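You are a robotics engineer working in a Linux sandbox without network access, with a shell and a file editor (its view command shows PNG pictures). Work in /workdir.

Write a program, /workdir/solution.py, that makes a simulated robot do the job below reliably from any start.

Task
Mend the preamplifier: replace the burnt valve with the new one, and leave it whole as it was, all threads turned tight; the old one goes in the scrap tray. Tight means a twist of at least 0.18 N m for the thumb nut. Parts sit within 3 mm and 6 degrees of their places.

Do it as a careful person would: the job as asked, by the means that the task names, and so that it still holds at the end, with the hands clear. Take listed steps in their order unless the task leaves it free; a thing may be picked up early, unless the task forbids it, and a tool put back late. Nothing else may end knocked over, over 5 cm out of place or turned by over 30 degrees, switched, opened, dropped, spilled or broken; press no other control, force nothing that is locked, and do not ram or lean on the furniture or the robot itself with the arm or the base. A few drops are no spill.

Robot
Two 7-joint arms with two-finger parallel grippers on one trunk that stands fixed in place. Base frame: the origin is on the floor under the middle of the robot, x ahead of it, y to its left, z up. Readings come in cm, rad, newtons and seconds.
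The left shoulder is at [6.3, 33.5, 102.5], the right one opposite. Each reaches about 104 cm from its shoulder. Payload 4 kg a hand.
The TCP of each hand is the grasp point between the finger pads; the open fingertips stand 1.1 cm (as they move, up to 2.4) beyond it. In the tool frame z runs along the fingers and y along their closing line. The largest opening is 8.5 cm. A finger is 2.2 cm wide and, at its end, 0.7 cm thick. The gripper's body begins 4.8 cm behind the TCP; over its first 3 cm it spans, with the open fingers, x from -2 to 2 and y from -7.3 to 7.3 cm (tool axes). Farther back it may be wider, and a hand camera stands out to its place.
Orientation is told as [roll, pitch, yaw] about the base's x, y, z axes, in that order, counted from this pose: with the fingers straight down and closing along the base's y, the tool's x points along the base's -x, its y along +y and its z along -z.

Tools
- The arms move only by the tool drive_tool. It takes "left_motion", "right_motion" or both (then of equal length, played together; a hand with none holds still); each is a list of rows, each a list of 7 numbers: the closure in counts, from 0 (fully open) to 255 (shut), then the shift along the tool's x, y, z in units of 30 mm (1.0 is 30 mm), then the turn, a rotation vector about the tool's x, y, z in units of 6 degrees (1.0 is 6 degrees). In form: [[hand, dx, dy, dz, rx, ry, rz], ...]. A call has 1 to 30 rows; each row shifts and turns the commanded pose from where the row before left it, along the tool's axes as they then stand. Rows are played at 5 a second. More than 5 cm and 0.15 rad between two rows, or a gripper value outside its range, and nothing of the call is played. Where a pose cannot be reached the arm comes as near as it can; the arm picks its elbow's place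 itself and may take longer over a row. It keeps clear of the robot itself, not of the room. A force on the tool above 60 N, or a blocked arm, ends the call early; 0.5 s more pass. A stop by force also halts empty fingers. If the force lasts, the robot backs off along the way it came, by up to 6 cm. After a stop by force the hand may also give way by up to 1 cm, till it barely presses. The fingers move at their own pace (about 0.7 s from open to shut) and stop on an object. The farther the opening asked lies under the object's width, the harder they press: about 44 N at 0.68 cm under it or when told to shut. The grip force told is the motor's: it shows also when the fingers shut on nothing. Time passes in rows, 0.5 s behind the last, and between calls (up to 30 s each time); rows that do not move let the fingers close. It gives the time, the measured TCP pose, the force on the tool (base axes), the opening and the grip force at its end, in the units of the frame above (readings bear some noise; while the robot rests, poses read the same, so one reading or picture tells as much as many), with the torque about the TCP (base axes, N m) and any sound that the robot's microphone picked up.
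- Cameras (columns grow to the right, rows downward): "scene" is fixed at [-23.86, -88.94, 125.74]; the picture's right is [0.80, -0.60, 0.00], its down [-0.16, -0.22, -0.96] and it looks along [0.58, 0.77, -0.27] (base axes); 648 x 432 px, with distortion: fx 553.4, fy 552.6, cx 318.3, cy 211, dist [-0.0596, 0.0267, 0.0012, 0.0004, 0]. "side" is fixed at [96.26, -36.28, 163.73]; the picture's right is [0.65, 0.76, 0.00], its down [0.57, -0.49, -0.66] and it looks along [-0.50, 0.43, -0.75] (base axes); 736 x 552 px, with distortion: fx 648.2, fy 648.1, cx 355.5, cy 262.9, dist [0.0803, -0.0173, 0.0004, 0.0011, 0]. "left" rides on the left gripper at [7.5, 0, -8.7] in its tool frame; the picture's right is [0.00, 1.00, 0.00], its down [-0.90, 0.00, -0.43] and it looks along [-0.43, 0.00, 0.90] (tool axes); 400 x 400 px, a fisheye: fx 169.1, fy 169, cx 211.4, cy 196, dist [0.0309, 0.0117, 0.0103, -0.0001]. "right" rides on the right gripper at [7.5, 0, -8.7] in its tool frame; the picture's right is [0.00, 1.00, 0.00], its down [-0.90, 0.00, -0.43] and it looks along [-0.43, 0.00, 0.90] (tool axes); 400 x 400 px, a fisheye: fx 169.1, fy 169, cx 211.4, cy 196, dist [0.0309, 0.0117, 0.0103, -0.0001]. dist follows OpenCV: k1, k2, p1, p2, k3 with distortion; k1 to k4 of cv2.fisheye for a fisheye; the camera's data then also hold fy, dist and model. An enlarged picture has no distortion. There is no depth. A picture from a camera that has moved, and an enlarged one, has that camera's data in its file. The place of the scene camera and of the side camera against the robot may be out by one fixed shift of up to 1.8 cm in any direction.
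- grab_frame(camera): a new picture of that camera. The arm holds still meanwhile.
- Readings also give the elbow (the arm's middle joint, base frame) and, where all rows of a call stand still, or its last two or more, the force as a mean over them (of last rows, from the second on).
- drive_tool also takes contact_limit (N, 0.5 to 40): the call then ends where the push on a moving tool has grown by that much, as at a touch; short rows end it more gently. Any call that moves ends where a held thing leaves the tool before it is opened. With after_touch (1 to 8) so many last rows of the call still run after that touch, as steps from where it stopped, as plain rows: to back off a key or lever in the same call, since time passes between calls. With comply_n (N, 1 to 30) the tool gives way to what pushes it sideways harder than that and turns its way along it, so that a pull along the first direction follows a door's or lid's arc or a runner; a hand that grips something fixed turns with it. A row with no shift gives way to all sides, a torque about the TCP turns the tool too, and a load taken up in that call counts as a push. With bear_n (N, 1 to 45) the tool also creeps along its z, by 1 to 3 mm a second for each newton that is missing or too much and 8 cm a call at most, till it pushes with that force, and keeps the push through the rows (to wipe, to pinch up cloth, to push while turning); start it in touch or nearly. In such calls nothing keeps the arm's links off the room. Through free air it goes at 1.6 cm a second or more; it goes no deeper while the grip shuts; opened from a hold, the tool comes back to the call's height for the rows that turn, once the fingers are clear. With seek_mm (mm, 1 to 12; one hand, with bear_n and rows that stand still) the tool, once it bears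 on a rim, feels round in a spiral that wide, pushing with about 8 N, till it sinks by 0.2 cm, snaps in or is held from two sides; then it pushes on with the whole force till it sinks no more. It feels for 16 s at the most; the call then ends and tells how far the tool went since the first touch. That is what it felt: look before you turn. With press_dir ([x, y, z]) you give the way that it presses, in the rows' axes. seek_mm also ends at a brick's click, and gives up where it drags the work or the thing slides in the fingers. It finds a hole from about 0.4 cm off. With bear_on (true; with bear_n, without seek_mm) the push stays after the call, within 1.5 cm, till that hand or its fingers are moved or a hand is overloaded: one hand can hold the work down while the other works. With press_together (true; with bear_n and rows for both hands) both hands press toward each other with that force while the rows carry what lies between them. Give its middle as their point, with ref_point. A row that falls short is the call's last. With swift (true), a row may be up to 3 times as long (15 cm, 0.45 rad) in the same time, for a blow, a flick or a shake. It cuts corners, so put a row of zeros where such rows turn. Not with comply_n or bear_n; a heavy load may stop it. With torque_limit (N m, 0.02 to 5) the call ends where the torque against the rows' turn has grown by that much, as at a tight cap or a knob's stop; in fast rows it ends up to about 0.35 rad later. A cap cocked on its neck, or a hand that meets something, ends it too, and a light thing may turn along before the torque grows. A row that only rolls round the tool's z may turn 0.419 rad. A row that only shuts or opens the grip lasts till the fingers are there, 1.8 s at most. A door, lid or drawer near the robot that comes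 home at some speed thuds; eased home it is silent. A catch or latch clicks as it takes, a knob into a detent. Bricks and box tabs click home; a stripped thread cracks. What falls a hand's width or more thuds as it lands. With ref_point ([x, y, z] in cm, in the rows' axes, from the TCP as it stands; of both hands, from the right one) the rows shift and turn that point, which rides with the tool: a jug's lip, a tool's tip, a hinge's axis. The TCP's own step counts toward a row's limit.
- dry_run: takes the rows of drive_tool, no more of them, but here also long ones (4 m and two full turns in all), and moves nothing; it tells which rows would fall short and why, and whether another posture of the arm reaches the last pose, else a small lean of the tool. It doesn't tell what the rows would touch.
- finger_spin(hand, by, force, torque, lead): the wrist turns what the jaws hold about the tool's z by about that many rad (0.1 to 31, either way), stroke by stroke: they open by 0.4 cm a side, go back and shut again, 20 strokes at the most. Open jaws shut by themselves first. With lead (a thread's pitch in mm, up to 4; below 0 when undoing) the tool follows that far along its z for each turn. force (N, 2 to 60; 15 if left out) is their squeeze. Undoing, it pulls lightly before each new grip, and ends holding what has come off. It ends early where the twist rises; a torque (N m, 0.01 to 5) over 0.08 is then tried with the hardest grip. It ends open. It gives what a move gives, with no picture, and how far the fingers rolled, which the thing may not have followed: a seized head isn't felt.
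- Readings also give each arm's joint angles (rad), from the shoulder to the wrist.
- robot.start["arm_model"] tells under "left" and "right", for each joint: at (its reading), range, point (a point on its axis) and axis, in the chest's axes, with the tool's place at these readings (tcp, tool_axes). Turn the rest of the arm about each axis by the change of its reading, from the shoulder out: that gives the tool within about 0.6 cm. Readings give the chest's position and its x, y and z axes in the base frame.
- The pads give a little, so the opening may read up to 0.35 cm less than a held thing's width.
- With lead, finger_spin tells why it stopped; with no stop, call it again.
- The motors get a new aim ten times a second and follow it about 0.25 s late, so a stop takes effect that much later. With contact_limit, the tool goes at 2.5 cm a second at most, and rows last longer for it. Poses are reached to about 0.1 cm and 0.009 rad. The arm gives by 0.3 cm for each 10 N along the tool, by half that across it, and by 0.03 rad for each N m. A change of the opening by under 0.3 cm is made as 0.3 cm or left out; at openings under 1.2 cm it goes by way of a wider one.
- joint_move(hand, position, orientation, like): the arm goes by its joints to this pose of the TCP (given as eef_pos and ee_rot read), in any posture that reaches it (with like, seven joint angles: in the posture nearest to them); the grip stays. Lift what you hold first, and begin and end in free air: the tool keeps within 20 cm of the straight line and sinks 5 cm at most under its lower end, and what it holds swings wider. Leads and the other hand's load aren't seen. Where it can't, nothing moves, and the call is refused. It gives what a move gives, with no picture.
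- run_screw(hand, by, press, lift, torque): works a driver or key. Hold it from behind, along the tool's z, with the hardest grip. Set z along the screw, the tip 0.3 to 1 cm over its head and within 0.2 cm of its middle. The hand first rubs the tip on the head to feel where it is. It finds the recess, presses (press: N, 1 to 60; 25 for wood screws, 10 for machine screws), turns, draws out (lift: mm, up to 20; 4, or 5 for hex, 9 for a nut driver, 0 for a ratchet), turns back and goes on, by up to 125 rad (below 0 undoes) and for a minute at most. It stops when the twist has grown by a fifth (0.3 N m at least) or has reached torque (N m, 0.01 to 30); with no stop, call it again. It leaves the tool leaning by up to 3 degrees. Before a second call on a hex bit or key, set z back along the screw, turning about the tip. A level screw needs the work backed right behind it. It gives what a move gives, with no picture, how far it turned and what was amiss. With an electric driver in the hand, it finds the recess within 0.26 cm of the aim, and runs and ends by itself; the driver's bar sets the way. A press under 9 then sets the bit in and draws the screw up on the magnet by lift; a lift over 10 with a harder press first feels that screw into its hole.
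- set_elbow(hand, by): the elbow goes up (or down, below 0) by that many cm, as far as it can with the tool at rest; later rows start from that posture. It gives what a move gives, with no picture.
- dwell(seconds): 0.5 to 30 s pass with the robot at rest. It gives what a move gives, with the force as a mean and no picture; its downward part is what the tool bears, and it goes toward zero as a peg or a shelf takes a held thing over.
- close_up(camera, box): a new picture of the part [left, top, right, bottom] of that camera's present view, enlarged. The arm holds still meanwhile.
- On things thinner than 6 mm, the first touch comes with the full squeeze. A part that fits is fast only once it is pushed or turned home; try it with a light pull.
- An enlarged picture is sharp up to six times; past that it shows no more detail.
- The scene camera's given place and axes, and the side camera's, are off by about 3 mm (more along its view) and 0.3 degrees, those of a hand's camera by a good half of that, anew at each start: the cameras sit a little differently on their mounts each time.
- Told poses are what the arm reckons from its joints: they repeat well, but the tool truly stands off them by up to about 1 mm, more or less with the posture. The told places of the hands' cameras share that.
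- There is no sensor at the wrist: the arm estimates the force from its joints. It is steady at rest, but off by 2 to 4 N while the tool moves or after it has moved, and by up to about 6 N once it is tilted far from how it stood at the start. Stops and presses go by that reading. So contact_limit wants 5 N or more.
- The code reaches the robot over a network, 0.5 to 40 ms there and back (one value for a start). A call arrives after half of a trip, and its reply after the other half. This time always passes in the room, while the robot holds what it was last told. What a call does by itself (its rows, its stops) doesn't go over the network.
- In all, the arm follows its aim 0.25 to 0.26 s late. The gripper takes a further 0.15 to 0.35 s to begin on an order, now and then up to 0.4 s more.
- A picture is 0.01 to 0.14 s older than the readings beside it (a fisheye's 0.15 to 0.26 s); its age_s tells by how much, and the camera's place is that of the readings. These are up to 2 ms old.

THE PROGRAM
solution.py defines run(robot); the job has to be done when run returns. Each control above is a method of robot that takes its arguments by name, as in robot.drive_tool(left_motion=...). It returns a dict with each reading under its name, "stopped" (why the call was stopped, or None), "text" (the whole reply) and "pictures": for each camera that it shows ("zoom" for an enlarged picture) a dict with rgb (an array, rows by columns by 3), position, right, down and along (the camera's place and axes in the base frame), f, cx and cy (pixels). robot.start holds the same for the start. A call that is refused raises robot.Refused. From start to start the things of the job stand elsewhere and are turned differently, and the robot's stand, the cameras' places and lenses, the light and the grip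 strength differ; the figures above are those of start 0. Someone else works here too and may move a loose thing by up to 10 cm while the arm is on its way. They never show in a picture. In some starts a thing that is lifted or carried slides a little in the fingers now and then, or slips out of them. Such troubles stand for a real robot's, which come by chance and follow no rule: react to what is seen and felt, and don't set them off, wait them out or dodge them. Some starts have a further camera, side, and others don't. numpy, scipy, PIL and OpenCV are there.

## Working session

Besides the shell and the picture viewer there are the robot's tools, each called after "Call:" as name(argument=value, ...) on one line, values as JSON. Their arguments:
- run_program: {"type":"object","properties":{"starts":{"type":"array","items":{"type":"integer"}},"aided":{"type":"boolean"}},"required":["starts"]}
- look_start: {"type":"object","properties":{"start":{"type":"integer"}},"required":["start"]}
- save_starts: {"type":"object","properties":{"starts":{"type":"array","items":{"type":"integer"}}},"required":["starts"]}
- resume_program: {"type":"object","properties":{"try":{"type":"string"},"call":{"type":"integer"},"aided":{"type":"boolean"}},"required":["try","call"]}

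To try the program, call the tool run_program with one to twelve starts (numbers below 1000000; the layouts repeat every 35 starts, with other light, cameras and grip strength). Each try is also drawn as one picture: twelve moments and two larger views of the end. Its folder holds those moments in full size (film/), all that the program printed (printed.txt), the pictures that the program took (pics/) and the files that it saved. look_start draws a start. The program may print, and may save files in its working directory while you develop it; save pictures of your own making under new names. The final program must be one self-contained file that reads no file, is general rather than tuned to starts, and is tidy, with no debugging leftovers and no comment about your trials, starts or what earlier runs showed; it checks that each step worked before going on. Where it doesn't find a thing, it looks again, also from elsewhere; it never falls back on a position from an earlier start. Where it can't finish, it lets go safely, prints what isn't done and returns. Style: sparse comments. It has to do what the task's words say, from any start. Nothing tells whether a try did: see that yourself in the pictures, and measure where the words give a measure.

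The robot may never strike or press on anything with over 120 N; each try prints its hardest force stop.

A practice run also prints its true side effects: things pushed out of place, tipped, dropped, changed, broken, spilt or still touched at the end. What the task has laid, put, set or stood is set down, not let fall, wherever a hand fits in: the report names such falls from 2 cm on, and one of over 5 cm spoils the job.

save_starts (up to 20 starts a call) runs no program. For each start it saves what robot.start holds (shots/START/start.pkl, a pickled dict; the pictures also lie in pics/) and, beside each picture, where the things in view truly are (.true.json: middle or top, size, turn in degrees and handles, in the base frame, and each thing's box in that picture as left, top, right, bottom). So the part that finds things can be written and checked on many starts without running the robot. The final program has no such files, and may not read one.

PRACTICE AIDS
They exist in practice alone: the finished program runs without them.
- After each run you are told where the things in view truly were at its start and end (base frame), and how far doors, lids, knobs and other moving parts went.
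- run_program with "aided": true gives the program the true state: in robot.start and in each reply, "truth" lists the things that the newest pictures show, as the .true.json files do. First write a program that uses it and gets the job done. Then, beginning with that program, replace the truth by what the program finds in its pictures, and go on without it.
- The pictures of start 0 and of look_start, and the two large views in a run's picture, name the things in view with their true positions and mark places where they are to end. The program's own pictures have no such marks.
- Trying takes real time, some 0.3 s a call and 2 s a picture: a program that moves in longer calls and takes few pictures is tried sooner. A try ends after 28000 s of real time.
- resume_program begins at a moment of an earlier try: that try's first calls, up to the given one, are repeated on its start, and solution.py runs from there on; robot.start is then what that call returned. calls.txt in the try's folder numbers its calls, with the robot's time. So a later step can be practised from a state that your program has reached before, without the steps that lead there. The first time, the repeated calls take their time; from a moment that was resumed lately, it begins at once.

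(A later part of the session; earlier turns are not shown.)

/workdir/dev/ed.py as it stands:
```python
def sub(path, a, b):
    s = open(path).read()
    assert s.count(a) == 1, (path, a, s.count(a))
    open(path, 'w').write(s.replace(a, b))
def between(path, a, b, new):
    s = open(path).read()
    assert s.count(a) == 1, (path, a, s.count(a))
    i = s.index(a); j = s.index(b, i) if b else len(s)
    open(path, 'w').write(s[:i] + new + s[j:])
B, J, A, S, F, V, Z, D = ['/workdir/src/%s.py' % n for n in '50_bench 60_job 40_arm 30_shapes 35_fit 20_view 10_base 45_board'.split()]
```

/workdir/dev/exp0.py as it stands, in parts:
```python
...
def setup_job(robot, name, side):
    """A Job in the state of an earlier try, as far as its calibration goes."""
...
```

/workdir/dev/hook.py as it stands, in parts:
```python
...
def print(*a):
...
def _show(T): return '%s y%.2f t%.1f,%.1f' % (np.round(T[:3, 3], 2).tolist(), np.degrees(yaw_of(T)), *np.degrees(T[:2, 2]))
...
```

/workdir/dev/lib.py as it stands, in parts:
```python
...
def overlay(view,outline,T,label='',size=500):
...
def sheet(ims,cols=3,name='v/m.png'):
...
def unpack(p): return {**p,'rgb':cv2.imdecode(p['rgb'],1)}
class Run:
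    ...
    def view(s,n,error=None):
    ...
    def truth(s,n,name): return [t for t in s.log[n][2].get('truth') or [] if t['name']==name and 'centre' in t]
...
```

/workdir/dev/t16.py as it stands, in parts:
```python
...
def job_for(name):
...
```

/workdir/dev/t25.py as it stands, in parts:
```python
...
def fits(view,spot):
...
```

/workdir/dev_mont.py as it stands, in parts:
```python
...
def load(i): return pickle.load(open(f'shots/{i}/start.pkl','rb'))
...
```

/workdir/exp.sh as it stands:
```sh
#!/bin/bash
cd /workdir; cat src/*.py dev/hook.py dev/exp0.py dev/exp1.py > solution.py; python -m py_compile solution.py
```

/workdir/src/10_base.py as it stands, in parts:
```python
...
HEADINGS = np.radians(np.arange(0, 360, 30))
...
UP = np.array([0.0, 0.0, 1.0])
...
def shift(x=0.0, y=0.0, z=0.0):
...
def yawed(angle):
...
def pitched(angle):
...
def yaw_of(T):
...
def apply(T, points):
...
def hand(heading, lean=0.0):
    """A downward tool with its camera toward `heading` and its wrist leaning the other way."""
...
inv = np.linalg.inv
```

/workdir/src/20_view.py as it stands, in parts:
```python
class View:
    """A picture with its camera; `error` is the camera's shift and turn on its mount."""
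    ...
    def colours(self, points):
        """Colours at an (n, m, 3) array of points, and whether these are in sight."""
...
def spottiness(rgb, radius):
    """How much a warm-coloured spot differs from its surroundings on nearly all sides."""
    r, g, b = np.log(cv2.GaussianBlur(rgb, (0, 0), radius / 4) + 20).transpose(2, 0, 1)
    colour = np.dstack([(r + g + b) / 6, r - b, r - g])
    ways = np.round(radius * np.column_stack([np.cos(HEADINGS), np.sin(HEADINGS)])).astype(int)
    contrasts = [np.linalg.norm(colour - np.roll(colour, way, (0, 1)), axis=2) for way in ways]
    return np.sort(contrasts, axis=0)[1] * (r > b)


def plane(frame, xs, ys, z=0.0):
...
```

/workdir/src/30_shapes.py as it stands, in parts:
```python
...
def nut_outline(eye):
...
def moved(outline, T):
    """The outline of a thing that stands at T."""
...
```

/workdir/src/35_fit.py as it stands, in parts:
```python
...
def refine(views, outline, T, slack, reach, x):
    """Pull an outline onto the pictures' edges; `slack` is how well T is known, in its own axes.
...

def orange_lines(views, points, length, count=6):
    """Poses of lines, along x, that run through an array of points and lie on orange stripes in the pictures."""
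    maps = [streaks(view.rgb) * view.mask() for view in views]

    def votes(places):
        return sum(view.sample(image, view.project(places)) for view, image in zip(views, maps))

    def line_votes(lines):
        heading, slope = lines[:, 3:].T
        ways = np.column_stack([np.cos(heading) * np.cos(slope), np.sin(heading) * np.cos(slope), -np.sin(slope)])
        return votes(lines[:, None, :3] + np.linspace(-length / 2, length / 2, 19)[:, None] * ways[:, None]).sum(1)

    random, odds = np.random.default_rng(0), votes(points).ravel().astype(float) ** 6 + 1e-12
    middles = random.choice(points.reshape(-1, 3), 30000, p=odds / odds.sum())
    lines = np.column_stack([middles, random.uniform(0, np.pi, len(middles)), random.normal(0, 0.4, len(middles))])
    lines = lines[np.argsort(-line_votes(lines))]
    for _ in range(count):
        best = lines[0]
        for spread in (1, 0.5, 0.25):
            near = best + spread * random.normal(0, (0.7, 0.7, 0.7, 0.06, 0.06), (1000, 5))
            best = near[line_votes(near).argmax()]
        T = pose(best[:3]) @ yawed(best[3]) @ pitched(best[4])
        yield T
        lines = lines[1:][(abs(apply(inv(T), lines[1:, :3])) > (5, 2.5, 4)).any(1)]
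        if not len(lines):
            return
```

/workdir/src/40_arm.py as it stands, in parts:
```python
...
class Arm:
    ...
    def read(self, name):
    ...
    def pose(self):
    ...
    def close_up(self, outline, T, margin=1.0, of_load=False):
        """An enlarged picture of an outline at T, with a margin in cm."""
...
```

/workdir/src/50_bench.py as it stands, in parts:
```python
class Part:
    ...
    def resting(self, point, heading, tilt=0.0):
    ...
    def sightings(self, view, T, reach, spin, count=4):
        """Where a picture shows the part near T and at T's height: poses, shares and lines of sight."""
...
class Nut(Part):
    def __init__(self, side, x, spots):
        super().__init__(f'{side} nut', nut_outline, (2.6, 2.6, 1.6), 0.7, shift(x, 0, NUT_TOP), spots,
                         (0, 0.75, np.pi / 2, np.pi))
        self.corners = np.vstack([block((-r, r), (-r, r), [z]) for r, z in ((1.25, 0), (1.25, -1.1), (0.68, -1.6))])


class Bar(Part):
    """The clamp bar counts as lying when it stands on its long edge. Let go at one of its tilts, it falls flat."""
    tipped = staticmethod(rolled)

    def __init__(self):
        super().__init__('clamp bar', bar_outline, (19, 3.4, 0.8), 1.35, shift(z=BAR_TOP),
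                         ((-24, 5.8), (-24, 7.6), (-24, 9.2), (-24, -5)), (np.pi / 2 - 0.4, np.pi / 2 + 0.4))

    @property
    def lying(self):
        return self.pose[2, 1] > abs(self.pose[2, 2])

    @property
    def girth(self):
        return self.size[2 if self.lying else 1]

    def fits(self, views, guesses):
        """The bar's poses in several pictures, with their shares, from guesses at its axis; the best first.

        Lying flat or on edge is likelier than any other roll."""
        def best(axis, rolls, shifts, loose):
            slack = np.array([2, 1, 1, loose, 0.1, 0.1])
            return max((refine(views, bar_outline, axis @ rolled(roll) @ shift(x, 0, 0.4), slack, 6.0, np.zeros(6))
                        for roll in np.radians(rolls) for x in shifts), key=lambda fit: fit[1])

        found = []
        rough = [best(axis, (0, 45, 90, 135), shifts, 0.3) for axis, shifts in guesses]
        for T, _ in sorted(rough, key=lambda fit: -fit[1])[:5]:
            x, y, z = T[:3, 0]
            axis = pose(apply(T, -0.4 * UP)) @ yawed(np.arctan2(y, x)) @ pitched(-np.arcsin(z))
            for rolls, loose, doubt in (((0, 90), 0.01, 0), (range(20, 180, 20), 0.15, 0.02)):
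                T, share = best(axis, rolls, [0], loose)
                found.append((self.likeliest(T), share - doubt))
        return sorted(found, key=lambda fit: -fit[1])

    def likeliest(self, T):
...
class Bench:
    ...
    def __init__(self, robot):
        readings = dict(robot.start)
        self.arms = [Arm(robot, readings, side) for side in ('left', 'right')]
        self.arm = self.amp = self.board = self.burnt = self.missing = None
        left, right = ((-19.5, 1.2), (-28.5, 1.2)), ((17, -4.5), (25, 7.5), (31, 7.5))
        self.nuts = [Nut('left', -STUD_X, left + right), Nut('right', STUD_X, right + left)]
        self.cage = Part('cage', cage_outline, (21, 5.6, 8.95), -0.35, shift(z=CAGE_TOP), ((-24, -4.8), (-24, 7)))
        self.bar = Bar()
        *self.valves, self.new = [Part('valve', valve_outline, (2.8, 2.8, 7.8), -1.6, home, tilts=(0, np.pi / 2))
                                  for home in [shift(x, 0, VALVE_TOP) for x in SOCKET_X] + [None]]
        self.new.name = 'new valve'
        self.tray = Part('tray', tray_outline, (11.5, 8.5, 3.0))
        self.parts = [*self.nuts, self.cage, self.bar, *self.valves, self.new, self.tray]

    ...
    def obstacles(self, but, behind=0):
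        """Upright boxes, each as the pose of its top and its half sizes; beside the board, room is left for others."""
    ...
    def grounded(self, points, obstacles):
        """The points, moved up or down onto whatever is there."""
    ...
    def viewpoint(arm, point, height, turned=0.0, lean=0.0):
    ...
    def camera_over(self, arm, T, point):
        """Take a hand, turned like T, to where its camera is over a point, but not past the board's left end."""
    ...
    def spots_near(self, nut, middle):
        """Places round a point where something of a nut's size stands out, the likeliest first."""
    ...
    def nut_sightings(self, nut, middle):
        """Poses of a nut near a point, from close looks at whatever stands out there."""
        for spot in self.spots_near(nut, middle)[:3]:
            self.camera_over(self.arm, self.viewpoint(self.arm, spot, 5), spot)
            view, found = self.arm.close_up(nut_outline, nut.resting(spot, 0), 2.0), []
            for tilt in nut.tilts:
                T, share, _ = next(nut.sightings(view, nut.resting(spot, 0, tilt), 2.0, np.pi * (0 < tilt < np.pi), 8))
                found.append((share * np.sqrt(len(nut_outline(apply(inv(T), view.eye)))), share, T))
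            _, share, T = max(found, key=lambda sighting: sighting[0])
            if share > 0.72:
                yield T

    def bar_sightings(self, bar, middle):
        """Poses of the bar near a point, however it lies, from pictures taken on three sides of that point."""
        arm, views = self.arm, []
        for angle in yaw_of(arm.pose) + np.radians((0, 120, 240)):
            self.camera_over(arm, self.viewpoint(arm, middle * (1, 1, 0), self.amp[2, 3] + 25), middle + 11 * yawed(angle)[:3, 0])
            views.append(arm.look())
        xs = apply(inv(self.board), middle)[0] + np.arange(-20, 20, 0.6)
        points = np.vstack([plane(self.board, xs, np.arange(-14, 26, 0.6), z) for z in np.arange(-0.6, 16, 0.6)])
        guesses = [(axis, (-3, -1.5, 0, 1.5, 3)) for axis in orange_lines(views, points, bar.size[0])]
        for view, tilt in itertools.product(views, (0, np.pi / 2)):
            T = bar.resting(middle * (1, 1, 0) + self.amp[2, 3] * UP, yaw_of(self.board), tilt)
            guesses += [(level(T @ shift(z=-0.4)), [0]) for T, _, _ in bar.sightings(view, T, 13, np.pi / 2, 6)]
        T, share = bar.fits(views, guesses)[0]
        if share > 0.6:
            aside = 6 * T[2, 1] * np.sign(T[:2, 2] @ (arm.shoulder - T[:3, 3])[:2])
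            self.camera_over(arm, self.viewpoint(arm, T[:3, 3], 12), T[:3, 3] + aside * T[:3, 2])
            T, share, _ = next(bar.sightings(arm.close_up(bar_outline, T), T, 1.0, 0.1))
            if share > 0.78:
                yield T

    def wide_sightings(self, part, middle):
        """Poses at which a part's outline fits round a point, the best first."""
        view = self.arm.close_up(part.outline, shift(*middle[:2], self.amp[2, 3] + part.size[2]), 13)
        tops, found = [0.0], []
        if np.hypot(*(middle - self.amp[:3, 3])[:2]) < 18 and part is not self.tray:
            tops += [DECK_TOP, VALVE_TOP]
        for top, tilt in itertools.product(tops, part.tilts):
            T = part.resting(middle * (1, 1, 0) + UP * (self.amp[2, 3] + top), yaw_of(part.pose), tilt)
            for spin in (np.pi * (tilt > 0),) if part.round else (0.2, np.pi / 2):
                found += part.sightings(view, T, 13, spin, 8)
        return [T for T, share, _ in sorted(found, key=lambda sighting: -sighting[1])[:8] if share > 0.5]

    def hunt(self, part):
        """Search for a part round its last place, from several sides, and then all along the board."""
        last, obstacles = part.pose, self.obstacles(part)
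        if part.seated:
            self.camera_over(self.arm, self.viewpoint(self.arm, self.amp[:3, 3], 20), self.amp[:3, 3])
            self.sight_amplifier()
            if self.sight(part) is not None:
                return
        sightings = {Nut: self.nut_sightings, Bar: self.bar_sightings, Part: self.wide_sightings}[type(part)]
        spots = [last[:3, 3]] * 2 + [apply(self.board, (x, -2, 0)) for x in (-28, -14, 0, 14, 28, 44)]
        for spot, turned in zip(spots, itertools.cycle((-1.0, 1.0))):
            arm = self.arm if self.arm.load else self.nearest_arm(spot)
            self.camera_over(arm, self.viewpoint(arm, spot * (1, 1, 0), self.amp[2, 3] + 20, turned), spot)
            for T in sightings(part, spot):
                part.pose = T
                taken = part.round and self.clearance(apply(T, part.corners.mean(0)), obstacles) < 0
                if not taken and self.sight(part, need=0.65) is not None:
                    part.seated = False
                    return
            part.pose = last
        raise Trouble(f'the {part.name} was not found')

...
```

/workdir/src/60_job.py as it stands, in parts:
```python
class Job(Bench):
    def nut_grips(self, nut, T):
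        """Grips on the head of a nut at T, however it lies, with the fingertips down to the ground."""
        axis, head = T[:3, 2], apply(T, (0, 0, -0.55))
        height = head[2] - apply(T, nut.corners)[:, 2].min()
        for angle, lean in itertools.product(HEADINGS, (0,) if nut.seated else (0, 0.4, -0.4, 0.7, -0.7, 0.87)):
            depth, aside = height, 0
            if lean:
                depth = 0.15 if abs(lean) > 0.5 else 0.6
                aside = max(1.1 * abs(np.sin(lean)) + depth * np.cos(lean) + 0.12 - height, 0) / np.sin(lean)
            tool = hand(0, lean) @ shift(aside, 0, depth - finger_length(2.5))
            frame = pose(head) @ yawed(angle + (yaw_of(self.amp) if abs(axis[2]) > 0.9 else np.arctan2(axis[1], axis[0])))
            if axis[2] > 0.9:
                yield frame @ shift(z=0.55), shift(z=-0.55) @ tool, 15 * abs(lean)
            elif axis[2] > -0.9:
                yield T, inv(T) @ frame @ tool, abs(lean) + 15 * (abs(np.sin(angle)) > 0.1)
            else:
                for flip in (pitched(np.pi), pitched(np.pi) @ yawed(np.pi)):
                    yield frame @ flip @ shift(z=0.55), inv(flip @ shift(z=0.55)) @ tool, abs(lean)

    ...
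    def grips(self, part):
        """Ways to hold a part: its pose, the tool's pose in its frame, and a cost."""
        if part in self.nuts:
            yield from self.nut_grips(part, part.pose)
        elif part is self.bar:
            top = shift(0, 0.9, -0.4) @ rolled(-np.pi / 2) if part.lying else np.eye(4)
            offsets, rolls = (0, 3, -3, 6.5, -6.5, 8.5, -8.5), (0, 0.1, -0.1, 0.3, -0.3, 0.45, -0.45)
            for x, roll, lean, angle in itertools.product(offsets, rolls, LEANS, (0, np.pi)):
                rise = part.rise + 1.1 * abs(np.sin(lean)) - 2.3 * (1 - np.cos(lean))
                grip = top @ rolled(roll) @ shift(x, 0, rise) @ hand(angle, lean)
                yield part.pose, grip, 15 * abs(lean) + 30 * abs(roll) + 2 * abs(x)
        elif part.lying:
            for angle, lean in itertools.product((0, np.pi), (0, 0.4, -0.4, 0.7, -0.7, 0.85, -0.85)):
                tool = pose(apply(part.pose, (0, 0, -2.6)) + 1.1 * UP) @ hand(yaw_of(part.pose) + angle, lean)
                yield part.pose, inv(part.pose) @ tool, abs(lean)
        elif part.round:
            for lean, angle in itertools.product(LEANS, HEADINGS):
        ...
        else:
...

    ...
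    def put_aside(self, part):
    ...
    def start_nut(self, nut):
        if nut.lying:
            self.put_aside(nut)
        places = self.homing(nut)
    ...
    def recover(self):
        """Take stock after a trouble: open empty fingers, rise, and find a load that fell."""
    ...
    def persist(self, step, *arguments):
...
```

View /workdir/v/m.png

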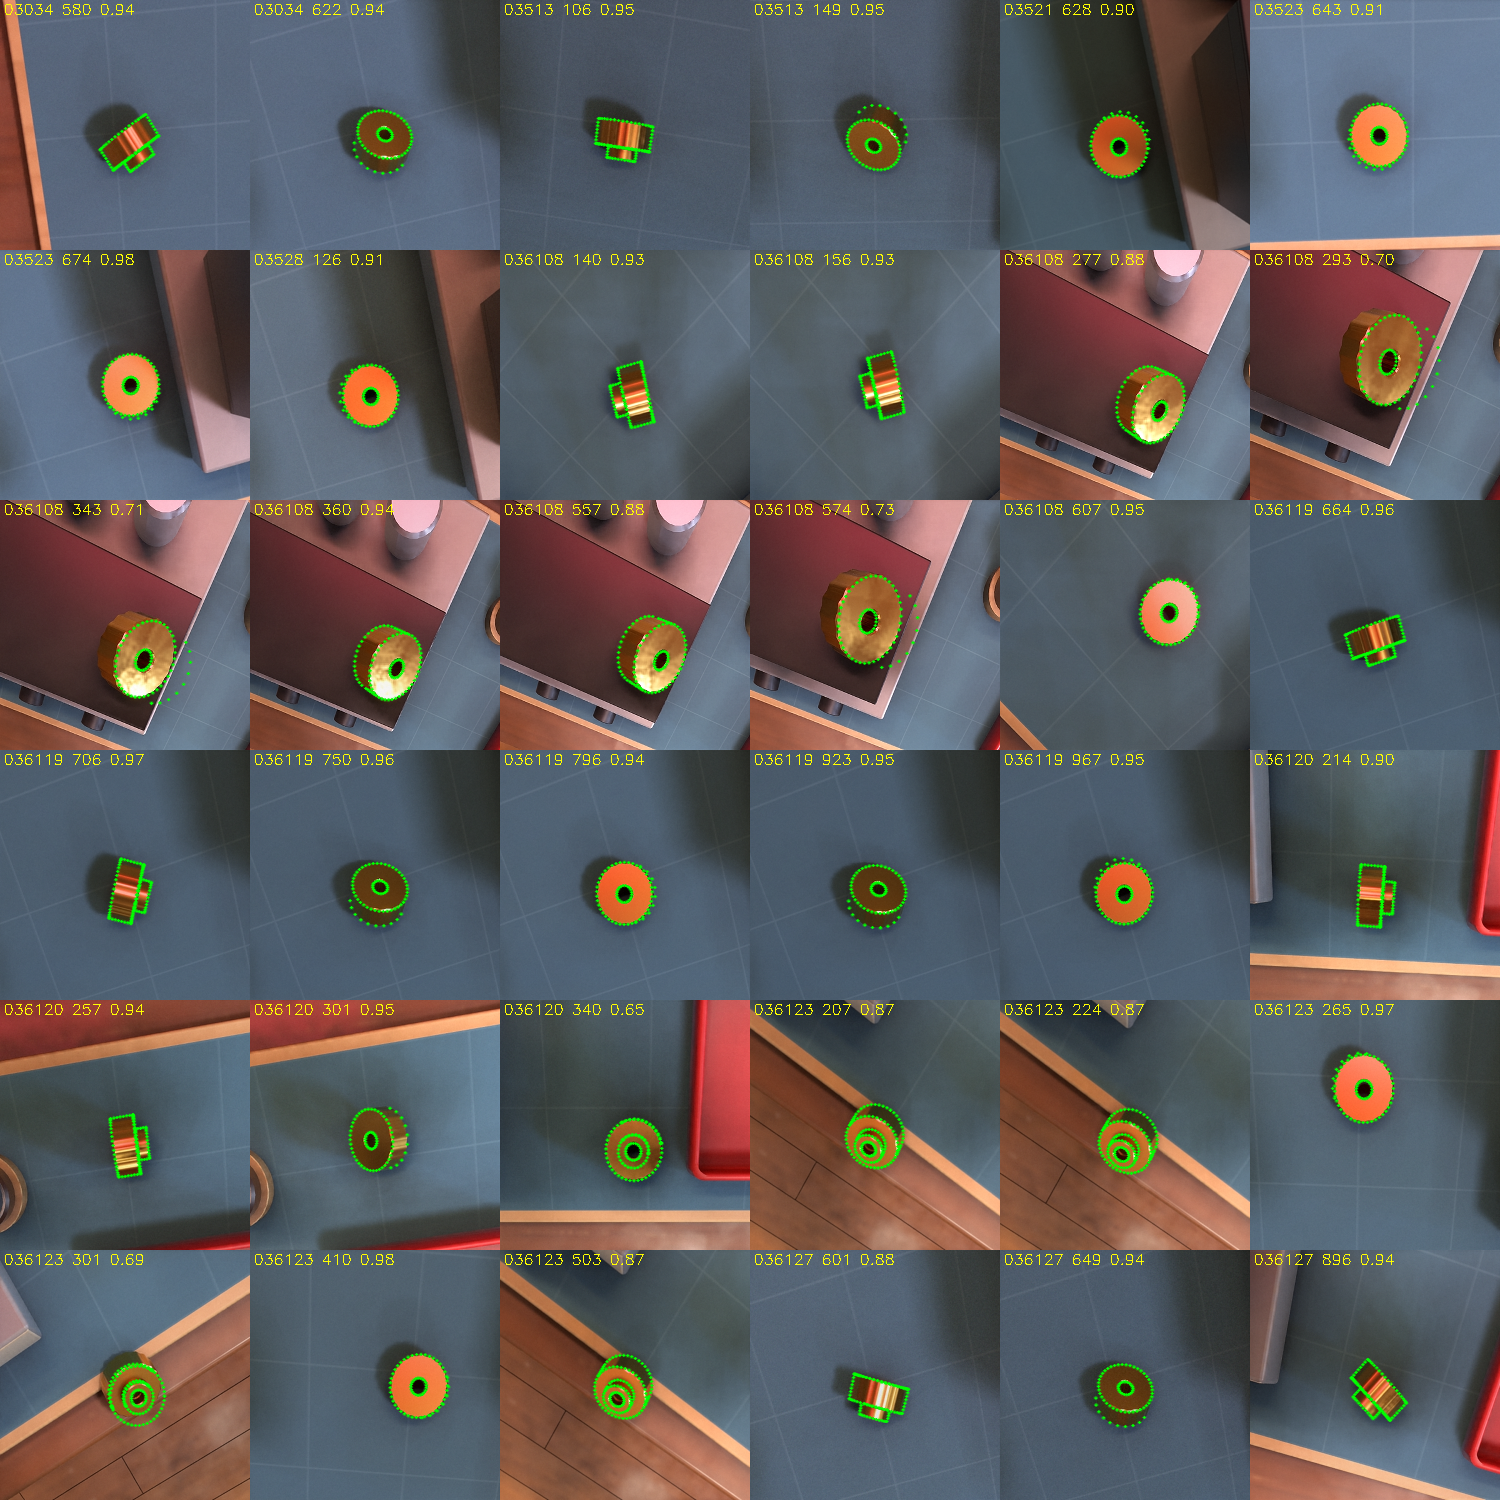

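```bash
cd /workdir && cat > dev/t26.py <<'E'
# whole pictures taken while hunting for nuts, with the truth
__name__='x'; exec(open('/workdir/dev/t16.py').read())
cases=[]
for d in sorted(sum([glob.glob('runs/'+g) for g in ('030*','035*','036*')],[])):
    r=Run(d[5:]); looks=[f for f,g in zip(r.fits,r.fits[1:]) if f['who']=='look' and g['who'].startswith('nut_sightings')]
    if not looks: continue
    j=job_for(d[5:]); cnt={}
    for f in looks:
        n=f['n']; ts=[t for t in r.truth(n,'thumb nut')]
        key=tuple(tuple(np.round(t['centre'])) for t in ts); cnt[key]=cnt.get(key,0)+1
        if cnt[key]<=4:
            allt=r.log[n][2]['truth']
            cases.append(dict(name=d[5:],n=n,pic=list(r.log[n][2]['pictures'].values())[0],error=f['error'],cover=f['cover'],amp=j.amp,truth=allt))
pickle.dump(cases,open('dev/spotcases.pkl','wb')); print(len(cases))
ims=[]
for c in cases:
    if c['name']=='036_start137' and c['n']>442:
        v=View(unpack(c['pic']),c['error'],c['cover']); j=job_for(c['name']); j.nuts[0].pose=j.amp@shift(-19.5,1.2,1.6)
        pts=j.grounded(plane(j.board,17+np.arange(-20,20,.25),np.arange(16,-16,-.25)),j.obstacles(j.nuts[1]))
        rgb,vis=v.colours(pts+UP); s=spottiness(rgb,9)*vis
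        ims+=[overlay(v,None,None,str(c['n']),480),cv2.resize(rgb[...,::-1].astype(np.uint8),(480,480)),cv2.resize(np.dstack([np.clip(s*600,0,255)]*3).astype(np.uint8),(480,480))]
sheet(ims[:6],3)
E
python dev/t26.py
```

```text
54
```

View /workdir/v/m.png

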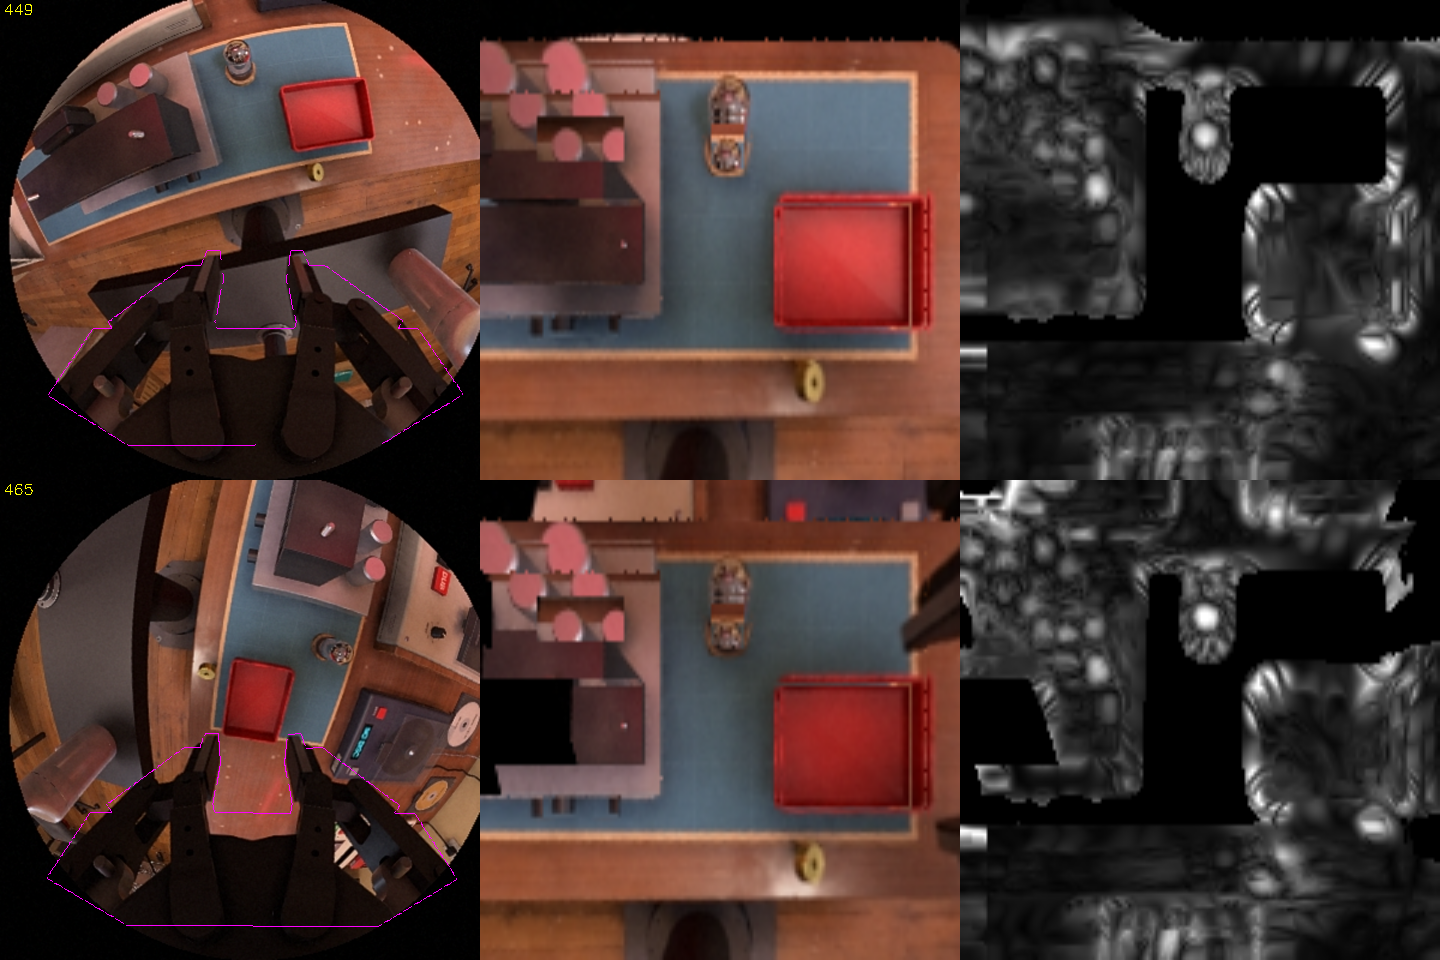

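```bash
cd /workdir && cat > dev/t27.py <<'E'
__name__='x'; exec(open('/workdir/dev/t16.py').read())
cases=pickle.load(open('dev/spotcases.pkl','rb')); jobs={}
def variant(floor,wy,lo=0.15,hi=0.45):
    def f(rgb,radius):
        r, g, b = np.log(cv2.GaussianBlur(rgb, (0, 0), radius / 4) + 20).transpose(2, 0, 1)
        colour = np.dstack([(r + g + b) / 6, r - b, r - g, wy*(g-b)])
        ways = np.round(radius * np.column_stack([np.cos(HEADINGS), np.sin(HEADINGS)])).astype(int)
        contrasts = [np.linalg.norm(colour - np.roll(colour, way, (0, 1)), axis=2) for way in ways]
        return np.sort(contrasts, axis=0)[1] * (r > b) * np.clip((g-b)/hi,floor,1)
    return f
V={'old':variant(1,0),'y':variant(1,1.5),'b.3':variant(.3,0),'yb.3':variant(.3,1.5),'yb.15':variant(.15,1.5),'yb.2h':variant(.2,1.5,hi=0.3)}
ranks={k:[] for k in V}
for c in cases:
    j=jobs.get(c['name']) or jobs.setdefault(c['name'],job_for(c['name'])); v=View(unpack(c['pic']),c['error'],c['cover']); A=j.amp
    nuts=[t for t in c['truth'] if t['name']=='thumb nut']; T={t['name']:t for t in c['truth'] if 'centre' in t}
    for p,name in ((j.cage,'valve cage'),(j.bar,'clamp bar')):
        p.pose=pose(np.add(T[name]['centre'],UP*p.size[2]/2))@yawed(yaw_of(A)) if name in T else A@p.home
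    vs=[t for t in c['truth'] if t['name']=='valve' and t['centre'][2]<82]; j.new.pose=A@shift(17.5,6.4,7.9) if vs else j.valves[2].pose
    mid=v.eye*(1,1,0)+UP*78
    loose=[t for t in nuts if abs(t['centre'][2]-90.6)>0.2]
    if not loose: continue
    t=min(loose,key=lambda t:np.hypot(*(t['centre']-mid)[:2]))
    if np.hypot(*(t['centre']-mid)[:2])>20: continue
    o=[u for u in nuts if u is not t]; j.nuts[0].pose=pose(np.add(o[0]['centre'],.8*UP)) if o else A@shift(-60,0,0)
    class Ar: look=lambda s:v
    j.arm=Ar(); row=[]
    for k,f in V.items():
        spottiness=f; s=j.spots_near(j.nuts[1],mid); d=np.hypot(*(s-t['centre'])[:,:2].T); r=int(np.argmax(d<1.8))+1 if (d<1.8).any() else 99
        ranks[k].append(r); row.append(r)
    if max(row)>1: print(c['name'],c['n'],np.round(apply(inv(A),t['centre']),0),t['tilt'],'dist %.0f'%np.hypot(*(t['centre']-mid)[:2]),row)
print(list(V),len(ranks['old']))
E
python dev/t27.py
```

```text
036_start108 93 [-21.   7.   1.] 180 dist 6 [1, 1, 1, 2, 4, 2]
036_start123 199 [14. -9.  1.] 143 dist 5 [2, 1, 1, 1, 1, 1]
036_start123 215 [14. -9.  1.] 143 dist 5 [2, 1, 1, 1, 1, 1]
036_start137 367 [18.  2.  1.] 180 dist 6 [2, 2, 2, 2, 1, 1]
036_start137 449 [24. -9.  0.] 39 dist 9 [5, 4, 1, 1, 1, 1]
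036_start137 465 [24. -9.  0.] 39 dist 9 [3, 2, 1, 1, 1, 1]
036_start137 484 [-19.   1.   1.] 0 dist 6 [1, 1, 1, 2, 2, 1]
['old', 'y', 'b.3', 'yb.3', 'yb.15', 'yb.2h'] 54
```

```bash
cd /workdir && python - <<'E'
exec(open('dev/ed.py').read())
sub(V,'''    """How much a warm-coloured spot differs from its surroundings on nearly all sides."""''','''    """How much a spot differs from its surroundings on nearly all sides, the more the yellower it is."""''')
sub(V,"    return np.sort(contrasts, axis=0)[1] * (r > b)","    return np.sort(contrasts, axis=0)[1] * (r > b) * np.clip((g - b) / 0.45, 0.3, 1)")
sub(B,'''((1.25, 0), (1.25, -1.1), (0.68, -1.6))])

''','''((1.25, 0), (1.25, -1.1), (0.68, -1.6))])

    @staticmethod
    def freed(view, T, reach):
        """A fit that may also tilt the nut."""
        slack = np.array([0.5, 0.5, 0.8, 0.2, 0.2, 0.2])
        found, share = refine([view], moved(nut_outline, pose(R=T[:3, :3])), pose(T[:3, 3]), slack, reach, np.zeros(6))
        return found @ pose(R=T[:3, :3]), share

    def pose_at(self, view, spot):
        """How a nut lies at a spot, if there is one: at one of its tilts, or else caught on something."""
        def support(fit):
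            return fit[1] * np.sqrt(len(nut_outline(apply(inv(fit[0]), view.eye))))

        def summit(T):
            return 0.8 * (T[2, 2] - 1) * UP

        fits = [next(self.sightings(view, self.resting(spot, 0, tilt), 2.0, np.pi * (0 < tilt < np.pi), 8))[:2]
                for tilt in self.tilts]
        T, share = max(fits, key=support)
        if share > 0.82:
            return T
        attitudes = [yawed(heading) @ pitched(tilt) for tilt in np.linspace(0, np.pi, 8)
                     for heading in np.linspace(0, 2 * np.pi, int(1 + 12 * np.sin(tilt)), endpoint=False)]
        for T, _ in strongest(fits, 2):
            fits += [self.freed(view, pose(apply(T, summit(T))) @ R @ pose(-summit(R)), 12.0) for R in attitudes]
        fits = [self.freed(view, T, 6.0) for T, _ in strongest(fits, 12)]
        return max((fit for fit in fits if fit[1] > 0.8), key=support, default=[None])[0]

''')
sub(B,'''        for T, _ in sorted(rough, key=lambda fit: -fit[1])[:5]:''','''        for T, _ in strongest(rough, 5):''')
sub(B,'''        return sorted(found, key=lambda fit: -fit[1])
''','''        return strongest(found, 1)[0]
''')
sub(B,'''    def fits(self, views, guesses):
        """The bar's poses in several pictures, with their shares, from guesses at its axis; the best first.
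''','''    def fit(self, views, guesses):
        """The bar's pose in several pictures, and its share, from guesses at its axis.
''')
sub(B,"T, share = bar.fits(views, guesses)[0]","T, share = bar.fit(views, guesses)")
sub(B,"return [T for T, share, _ in sorted(found, key=lambda sighting: -sighting[1])[:8] if share > 0.5]","return [T for T, share, _ in strongest(found, 8) if share > 0.5]")
sub(F,'''def orange_lines(''','''def strongest(fits, count):
    return sorted(fits, key=lambda fit: -fit[1])[:count]


def orange_lines(''')
between(B,'''        for spot in self.spots_near(nut, middle)[:3]:''','''    def bar_sightings''','''        fresh = [spot for spot in self.spots_near(nut, middle) if all(np.hypot(*(spot - old)[:2]) > 1.5 for old in self.searched)]
        for spot in fresh[:3]:
            self.searched.append(spot)
            self.camera_over(self.arm, self.viewpoint(self.arm, spot, 5), spot)
            T = nut.pose_at(self.arm.close_up(nut_outline, nut.resting(spot, 0), 2.0), spot)
            if T is not None:
                yield T

''')
sub(B,"        last, obstacles = part.pose, self.obstacles(part)\n","        last, obstacles, self.searched = part.pose, self.obstacles(part), []\n")
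sub(B,"zip(spots, itertools.cycle((-1.0, 1.0)))","zip(spots, self.turns)")
sub(B,"        self.arm = self.amp = self.board = self.burnt = self.missing = None\n","        self.arm = self.amp = self.board = self.burnt = self.missing = None\n        self.turns, self.searched = itertools.cycle((-1.0, 1.0, 0.0)), []\n")
sub(B,"obstacles) < 0\n","obstacles) < -0.4\n")
between(J,'''        for angle, lean in itertools.product(HEADINGS, (0,) if nut.seated''','''            tool = hand(0, lean) @ shift(aside''','''        ways = [(0, height), (0, 0.4), (0.4, 0.6), (-0.4, 0.6), (0.7, 0.15), (-0.7, 0.15), (0.87, 0.15)]
        for angle, (lean, depth) in itertools.product(HEADINGS, ways[:1] if nut.seated else ways):
            aside = lean and max(1.1 * abs(np.sin(lean)) + depth * np.cos(lean) + 0.12 - height, 0) / np.sin(lean)
''')
sub(J,"            if axis[2] > 0.9:\n                yield frame @ shift(z=0.55), shift(z=-0.55) @ tool, 15 * abs(lean)","            doubt = abs(lean) or 0.3 * (depth < height)\n            if axis[2] > 0.9:\n                yield frame @ shift(z=0.55), shift(z=-0.55) @ tool, 15 * doubt")
sub(J,"tool, abs(lean) + 15 * (abs(np.sin(angle)) > 0.1)","tool, doubt + 15 * (abs(np.sin(angle)) > 0.1)")
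sub(J,"inv(flip @ shift(z=0.55)) @ tool, abs(lean)","inv(flip @ shift(z=0.55)) @ tool, doubt")
sub(J,'''        if part.lying:
            self.put_aside(part)
        places''','''        if part.lying or self.arm.load:
            self.put_aside(part)
        places''')
sub(J,'''        if nut.lying:
            self.put_aside(nut)''','''        if nut.lying or self.arm.load:
            self.put_aside(nut)''')
E
cat > dev/t25.py <<'E'
exec(open('/workdir/dev/lib.py').read())
from multiprocessing import Pool
cases=pickle.load(open('dev/nutcases.pkl','rb'))
nut=Nut('left',0,())
def one(c):
    name,n,spot,t,p,err,cover=c; v=View(unpack(p),err,cover); t0=time.time(); return nut.pose_at(v,spot),time.time()-t0
if __name__=='__main__':
    with Pool(2) as P: res=P.map(one,cases)
    ims=[]
    for c,(T,dt) in zip(cases,res):
        name,n,spot,t,p,err,cover=c
        if T is None:
            if t: print('missed',name,n,t['tilt'],'%.1fs'%dt)
            continue
        tilt=np.degrees(np.arccos(T[2,2]))
        if t:
            e=apply(T,-0.8*UP)-t['centre']; bad=abs(tilt-t['tilt'])>8 or abs(e[2])>0.6
            if bad: print(name,n,'true',t['tilt'],'got %.0f'%tilt,'err',np.round(e,1),'%.1fs'%dt)
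        else: print('false',name,n); bad=True
        if bad or name[-3:] in('137','108','123') and 3<t['tilt']<177: ims.append(overlay(View(unpack(p),err,cover),nut_outline,T,'%s %d'%(name[:3]+name[9:],n),200))
    sheet(ims[:24],8); print(np.percentile([r[1] for r in res],(10,50,90)))
E
OMP_NUM_THREADS=1 OPENBLAS_NUM_THREADS=1 timeout 560 python dev/t25.py
```

```text
false 030_start17 610
false 036_start137 958
[1.08018649 2.00681698 2.3111311 ]
```

View /workdir/v/m.png

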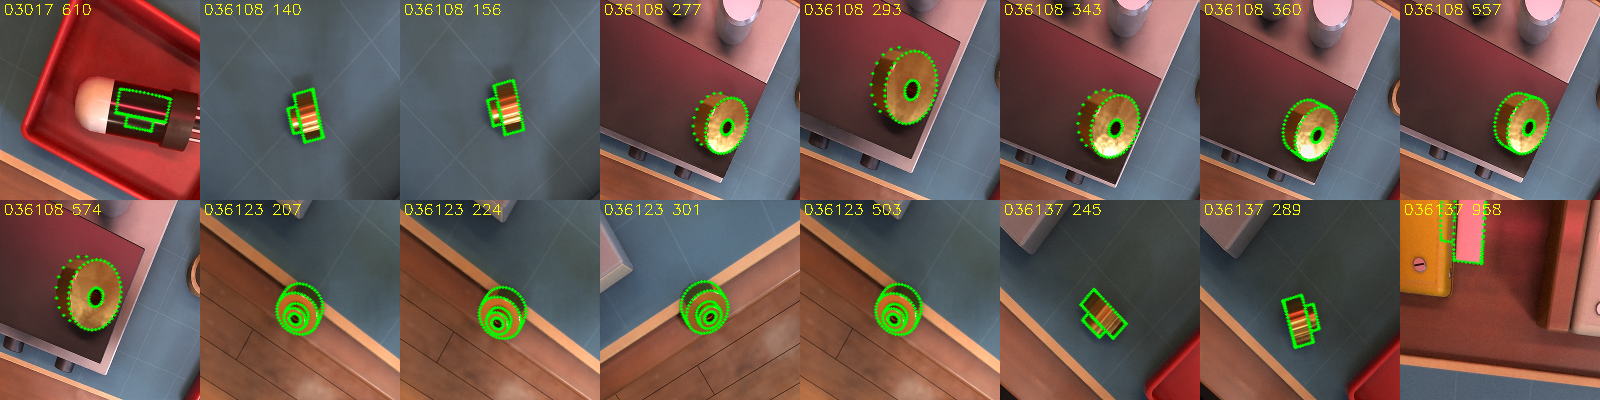

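```bash
cd /workdir && cat > dev/t28.py <<'E'
exec(open('/workdir/dev/lib.py').read())
cases=pickle.load(open('dev/nutcases.pkl','rb')); out=[]
for name,n,spot,t,p,err,cover in cases:
    v=View(unpack(p),err,cover)
    if t: c=np.array(t['centre'])+(0,0,.2)
    elif (name,n) in (('030_start17',610),('036_start137',958)): c=apply(Nut('l',0,()).pose_at(v,spot),-0.55*UP)
    else: continue
    rgb,vis=v.colours(plane(pose(c),*[np.linspace(-.8,.8,9)]*2)); r,g,b=np.median(rgb.reshape(-1,3),0)
    out.append((round(float(np.log((g+20)/(b+20))),2),round(float(np.log((r+20)/(b+20))),2),int(r),int(g),int(b),name,n,bool(t)))
for o in sorted(out)[:10]: print(o)
E
python dev/t28.py
```

```text
(0.17, 0.62, 52, 25, 18, '030_start17', 610, False)
(0.2, 0.74, 137, 71, 55, '036_start127', 601, True)
(0.22, 0.72, 247, 143, 110, '036_start108', 466, True)
(0.23, 0.73, 247, 143, 109, '036_start108', 607, True)
(0.3, 0.73, 120, 71, 47, '036_start120', 257, True)
(0.31, 0.88, 132, 66, 43, '036_start127', 896, True)
(0.32, 0.86, 117, 60, 38, '036_start137', 289, True)
(0.33, 0.81, 138, 78, 50, '036_start108', 156, True)
(0.34, 0.84, 133, 73, 46, '036_start108', 140, True)
(0.37, 0.79, 94, 55, 32, '035_start13', 106, True)
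```

```bash
cd /workdir && cat > dev/t28.py <<'E'
exec(open('/workdir/dev/lib.py').read())
cases=pickle.load(open('dev/nutcases.pkl','rb')); out=[]; nut=Nut('l',0,())
for name,n,spot,t,p,err,cover in cases:
    v=View(unpack(p),err,cover)
    if t: c=np.array(t['centre'])+(0,0,.2); s=0
    elif (name,n) in (('030_start17',610),('036_start137',958)): T=nut.pose_at(v,spot); c=apply(T,-0.55*UP); s=nut.freed(v,T,6.0)[1]
    else: continue
    if t and t['tilt'] in (39,143): s=nut.freed(v,nut.pose_at(v,spot),6.0)[1]
    rgb,vis=v.colours(plane(pose(c),*[np.linspace(-.8,.8,15)]*2)); r,g,b=np.log(rgb.reshape(-1,3)+20).T
    out.append((*np.round(np.percentile(g-b,(40,75)),2).tolist(),round(float(s),2),name,n,bool(t)))
for k,o in enumerate(sorted(out)):
    if k<6 or o[2]: print(o)
E
python dev/t28.py
```

```text
(-0.05, 0.07, 0.89, '036_start137', 958, False)
(0.13, 0.18, 0.83, '030_start17', 610, False)
(0.16, 0.27, 0.0, '036_start108', 466, True)
(0.16, 0.28, 0.0, '036_start108', 607, True)
(0.31, 0.44, 0.0, '036_start123', 265, True)
(0.32, 0.45, 0.0, '036_start123', 415, True)
(0.44, 0.52, 0.89, '036_start108', 360, True)
(0.48, 0.53, 0.91, '036_start108', 557, True)
(0.48, 0.53, 0.93, '036_start108', 277, True)
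(0.5, 0.53, 0.92, '036_start108', 343, True)
(0.52, 0.56, 0.9, '036_start108', 574, True)
(0.54, 0.58, 0.89, '036_start108', 293, True)
(0.71, 0.76, 0.87, '036_start123', 301, True)
(0.73, 0.78, 0.87, '036_start123', 207, True)
(0.74, 0.78, 0.87, '036_start123', 224, True)
(0.74, 0.78, 0.87, '036_start123', 503, True)
```

```bash
cd /workdir && python - <<'E'
exec(open('dev/ed.py').read())
sub(B,'''            return 0.8 * (T[2, 2] - 1) * UP

''','''            return 0.8 * (T[2, 2] - 1) * UP

        def brassy(T):
            rgb, _ = view.colours(plane(pose(apply(T, -0.55 * UP)), *[np.linspace(-0.8, 0.8, 15)] * 2))
            return np.percentile((rgb[..., 1] + 20) / (rgb[..., 2] + 20), 75) > 1.28

''')
sub(B,"if fit[1] > 0.8), key=support","if fit[1] > 0.8 and brassy(fit[0])), key=support")
E
for r in 108:262 123:190 137:442; do s=${r%:*}; n=${r#*:}; grep -nE "^ *($n|$((n+1))|$((n+2))|$((n+3)))[ .:]" runs/036_start$s/calls.txt | cut -c1-150; grep "#$n " runs/036_start$s/log.txt | cut -c1-80; done
cat > dev/exp1.py <<'E'
CASES = [('036_start108', 262, 'right'), ('036_start123', 190, 'left'), ('036_start137', 442, 'right')]
def experiment(robot):
    def off(case):
        rep = _pk.load(open('/workdir/runs/%s/log.pkl' % case[0], 'rb'))[case[1]][2]
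        return np.linalg.norm(np.subtract(rep[case[2] + '_eef_pos'], robot.start[case[2] + '_eef_pos']))
    name, n, side = min(CASES, key=off)
    job, arm, rd = setup_job(robot, name, side)
    p = job.nuts[0]; p.seated, p.pose = False, p.resting(apply(job.amp, (-19.5, 1.2, 0)), yaw_of(job.amp))
    nut = job.nuts[1]; nut.seated = False; nut.in_hand = inv(shift(z=0.7) @ hand(0)); arm.load = nut; arm.closure = 255
    job.recover()
    print('Trouble none: nut at', _show(inv(job.amp) @ nut.pose))
    print('Trouble none:', job.persist(job.put_aside, nut))
E
./exp.sh
```

```text
262:262 710.4 s drive_tool
263:263 710.8 s drive_tool
264:264 712.4 s dwell
265:265 713.9 s drive_tool
   #262 r drive n1  p[49.75, -51.03, 95.43] w0.00 F[-0.4, -1.2, -2.8] q[-1.0, 0.
190:190 607.8 s drive_tool
191:191 609.5 s drive_tool
192:192 611.0 s dwell
193:193 612.4 s drive_tool
   #190 l drive n27  p[63.95, -1.19, 95.4] w0.00 F[1.3, 0.9, 1.3] q[0.5, 1.0, -0
442:442 974.1 s drive_tool
443:443 975.6 s drive_tool
444:444 977.1 s dwell
445:445 978.4 s drive_tool
   #442 r drive n7  p[35.2, -5.74, 91.82] w0.00 F[0.7, 1.4, 1.8] q[1.1, 0.3, 0.1
```

```bash
cd /workdir && cat exp.sh && cat dev/exp1.py && wc -l src/*.py solution.py
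```

```text
#!/bin/bash
cd /workdir; cat src/*.py dev/hook.py dev/exp0.py dev/exp1.py > solution.py; python -m py_compile solution.py
CASES = [('036_start108', 262, 'right'), ('036_start123', 190, 'left'), ('036_start137', 442, 'right')]
def experiment(robot):
    def off(case):
        rep = _pk.load(open('/workdir/runs/%s/log.pkl' % case[0], 'rb'))[case[1]][2]
        return np.linalg.norm(np.subtract(rep[case[2] + '_eef_pos'], robot.start[case[2] + '_eef_pos']))
    name, n, side = min(CASES, key=off)
    job, arm, rd = setup_job(robot, name, side)
    p = job.nuts[0]; p.seated, p.pose = False, p.resting(apply(job.amp, (-19.5, 1.2, 0)), yaw_of(job.amp))
    nut = job.nuts[1]; nut.seated = False; nut.in_hand = inv(shift(z=0.7) @ hand(0)); arm.load = nut; arm.closure = 255
    job.recover()
    print('Trouble none: nut at', _show(inv(job.amp) @ nut.pose))
    print('Trouble none:', job.persist(job.put_aside, nut))
    96 src/10_base.py
    86 src/20_view.py
   121 src/30_shapes.py
   115 src/35_fit.py
   180 src/40_arm.py
    26 src/45_board.py
   463 src/50_bench.py
   409 src/60_job.py
  1675 solution.py
  3171 total
```

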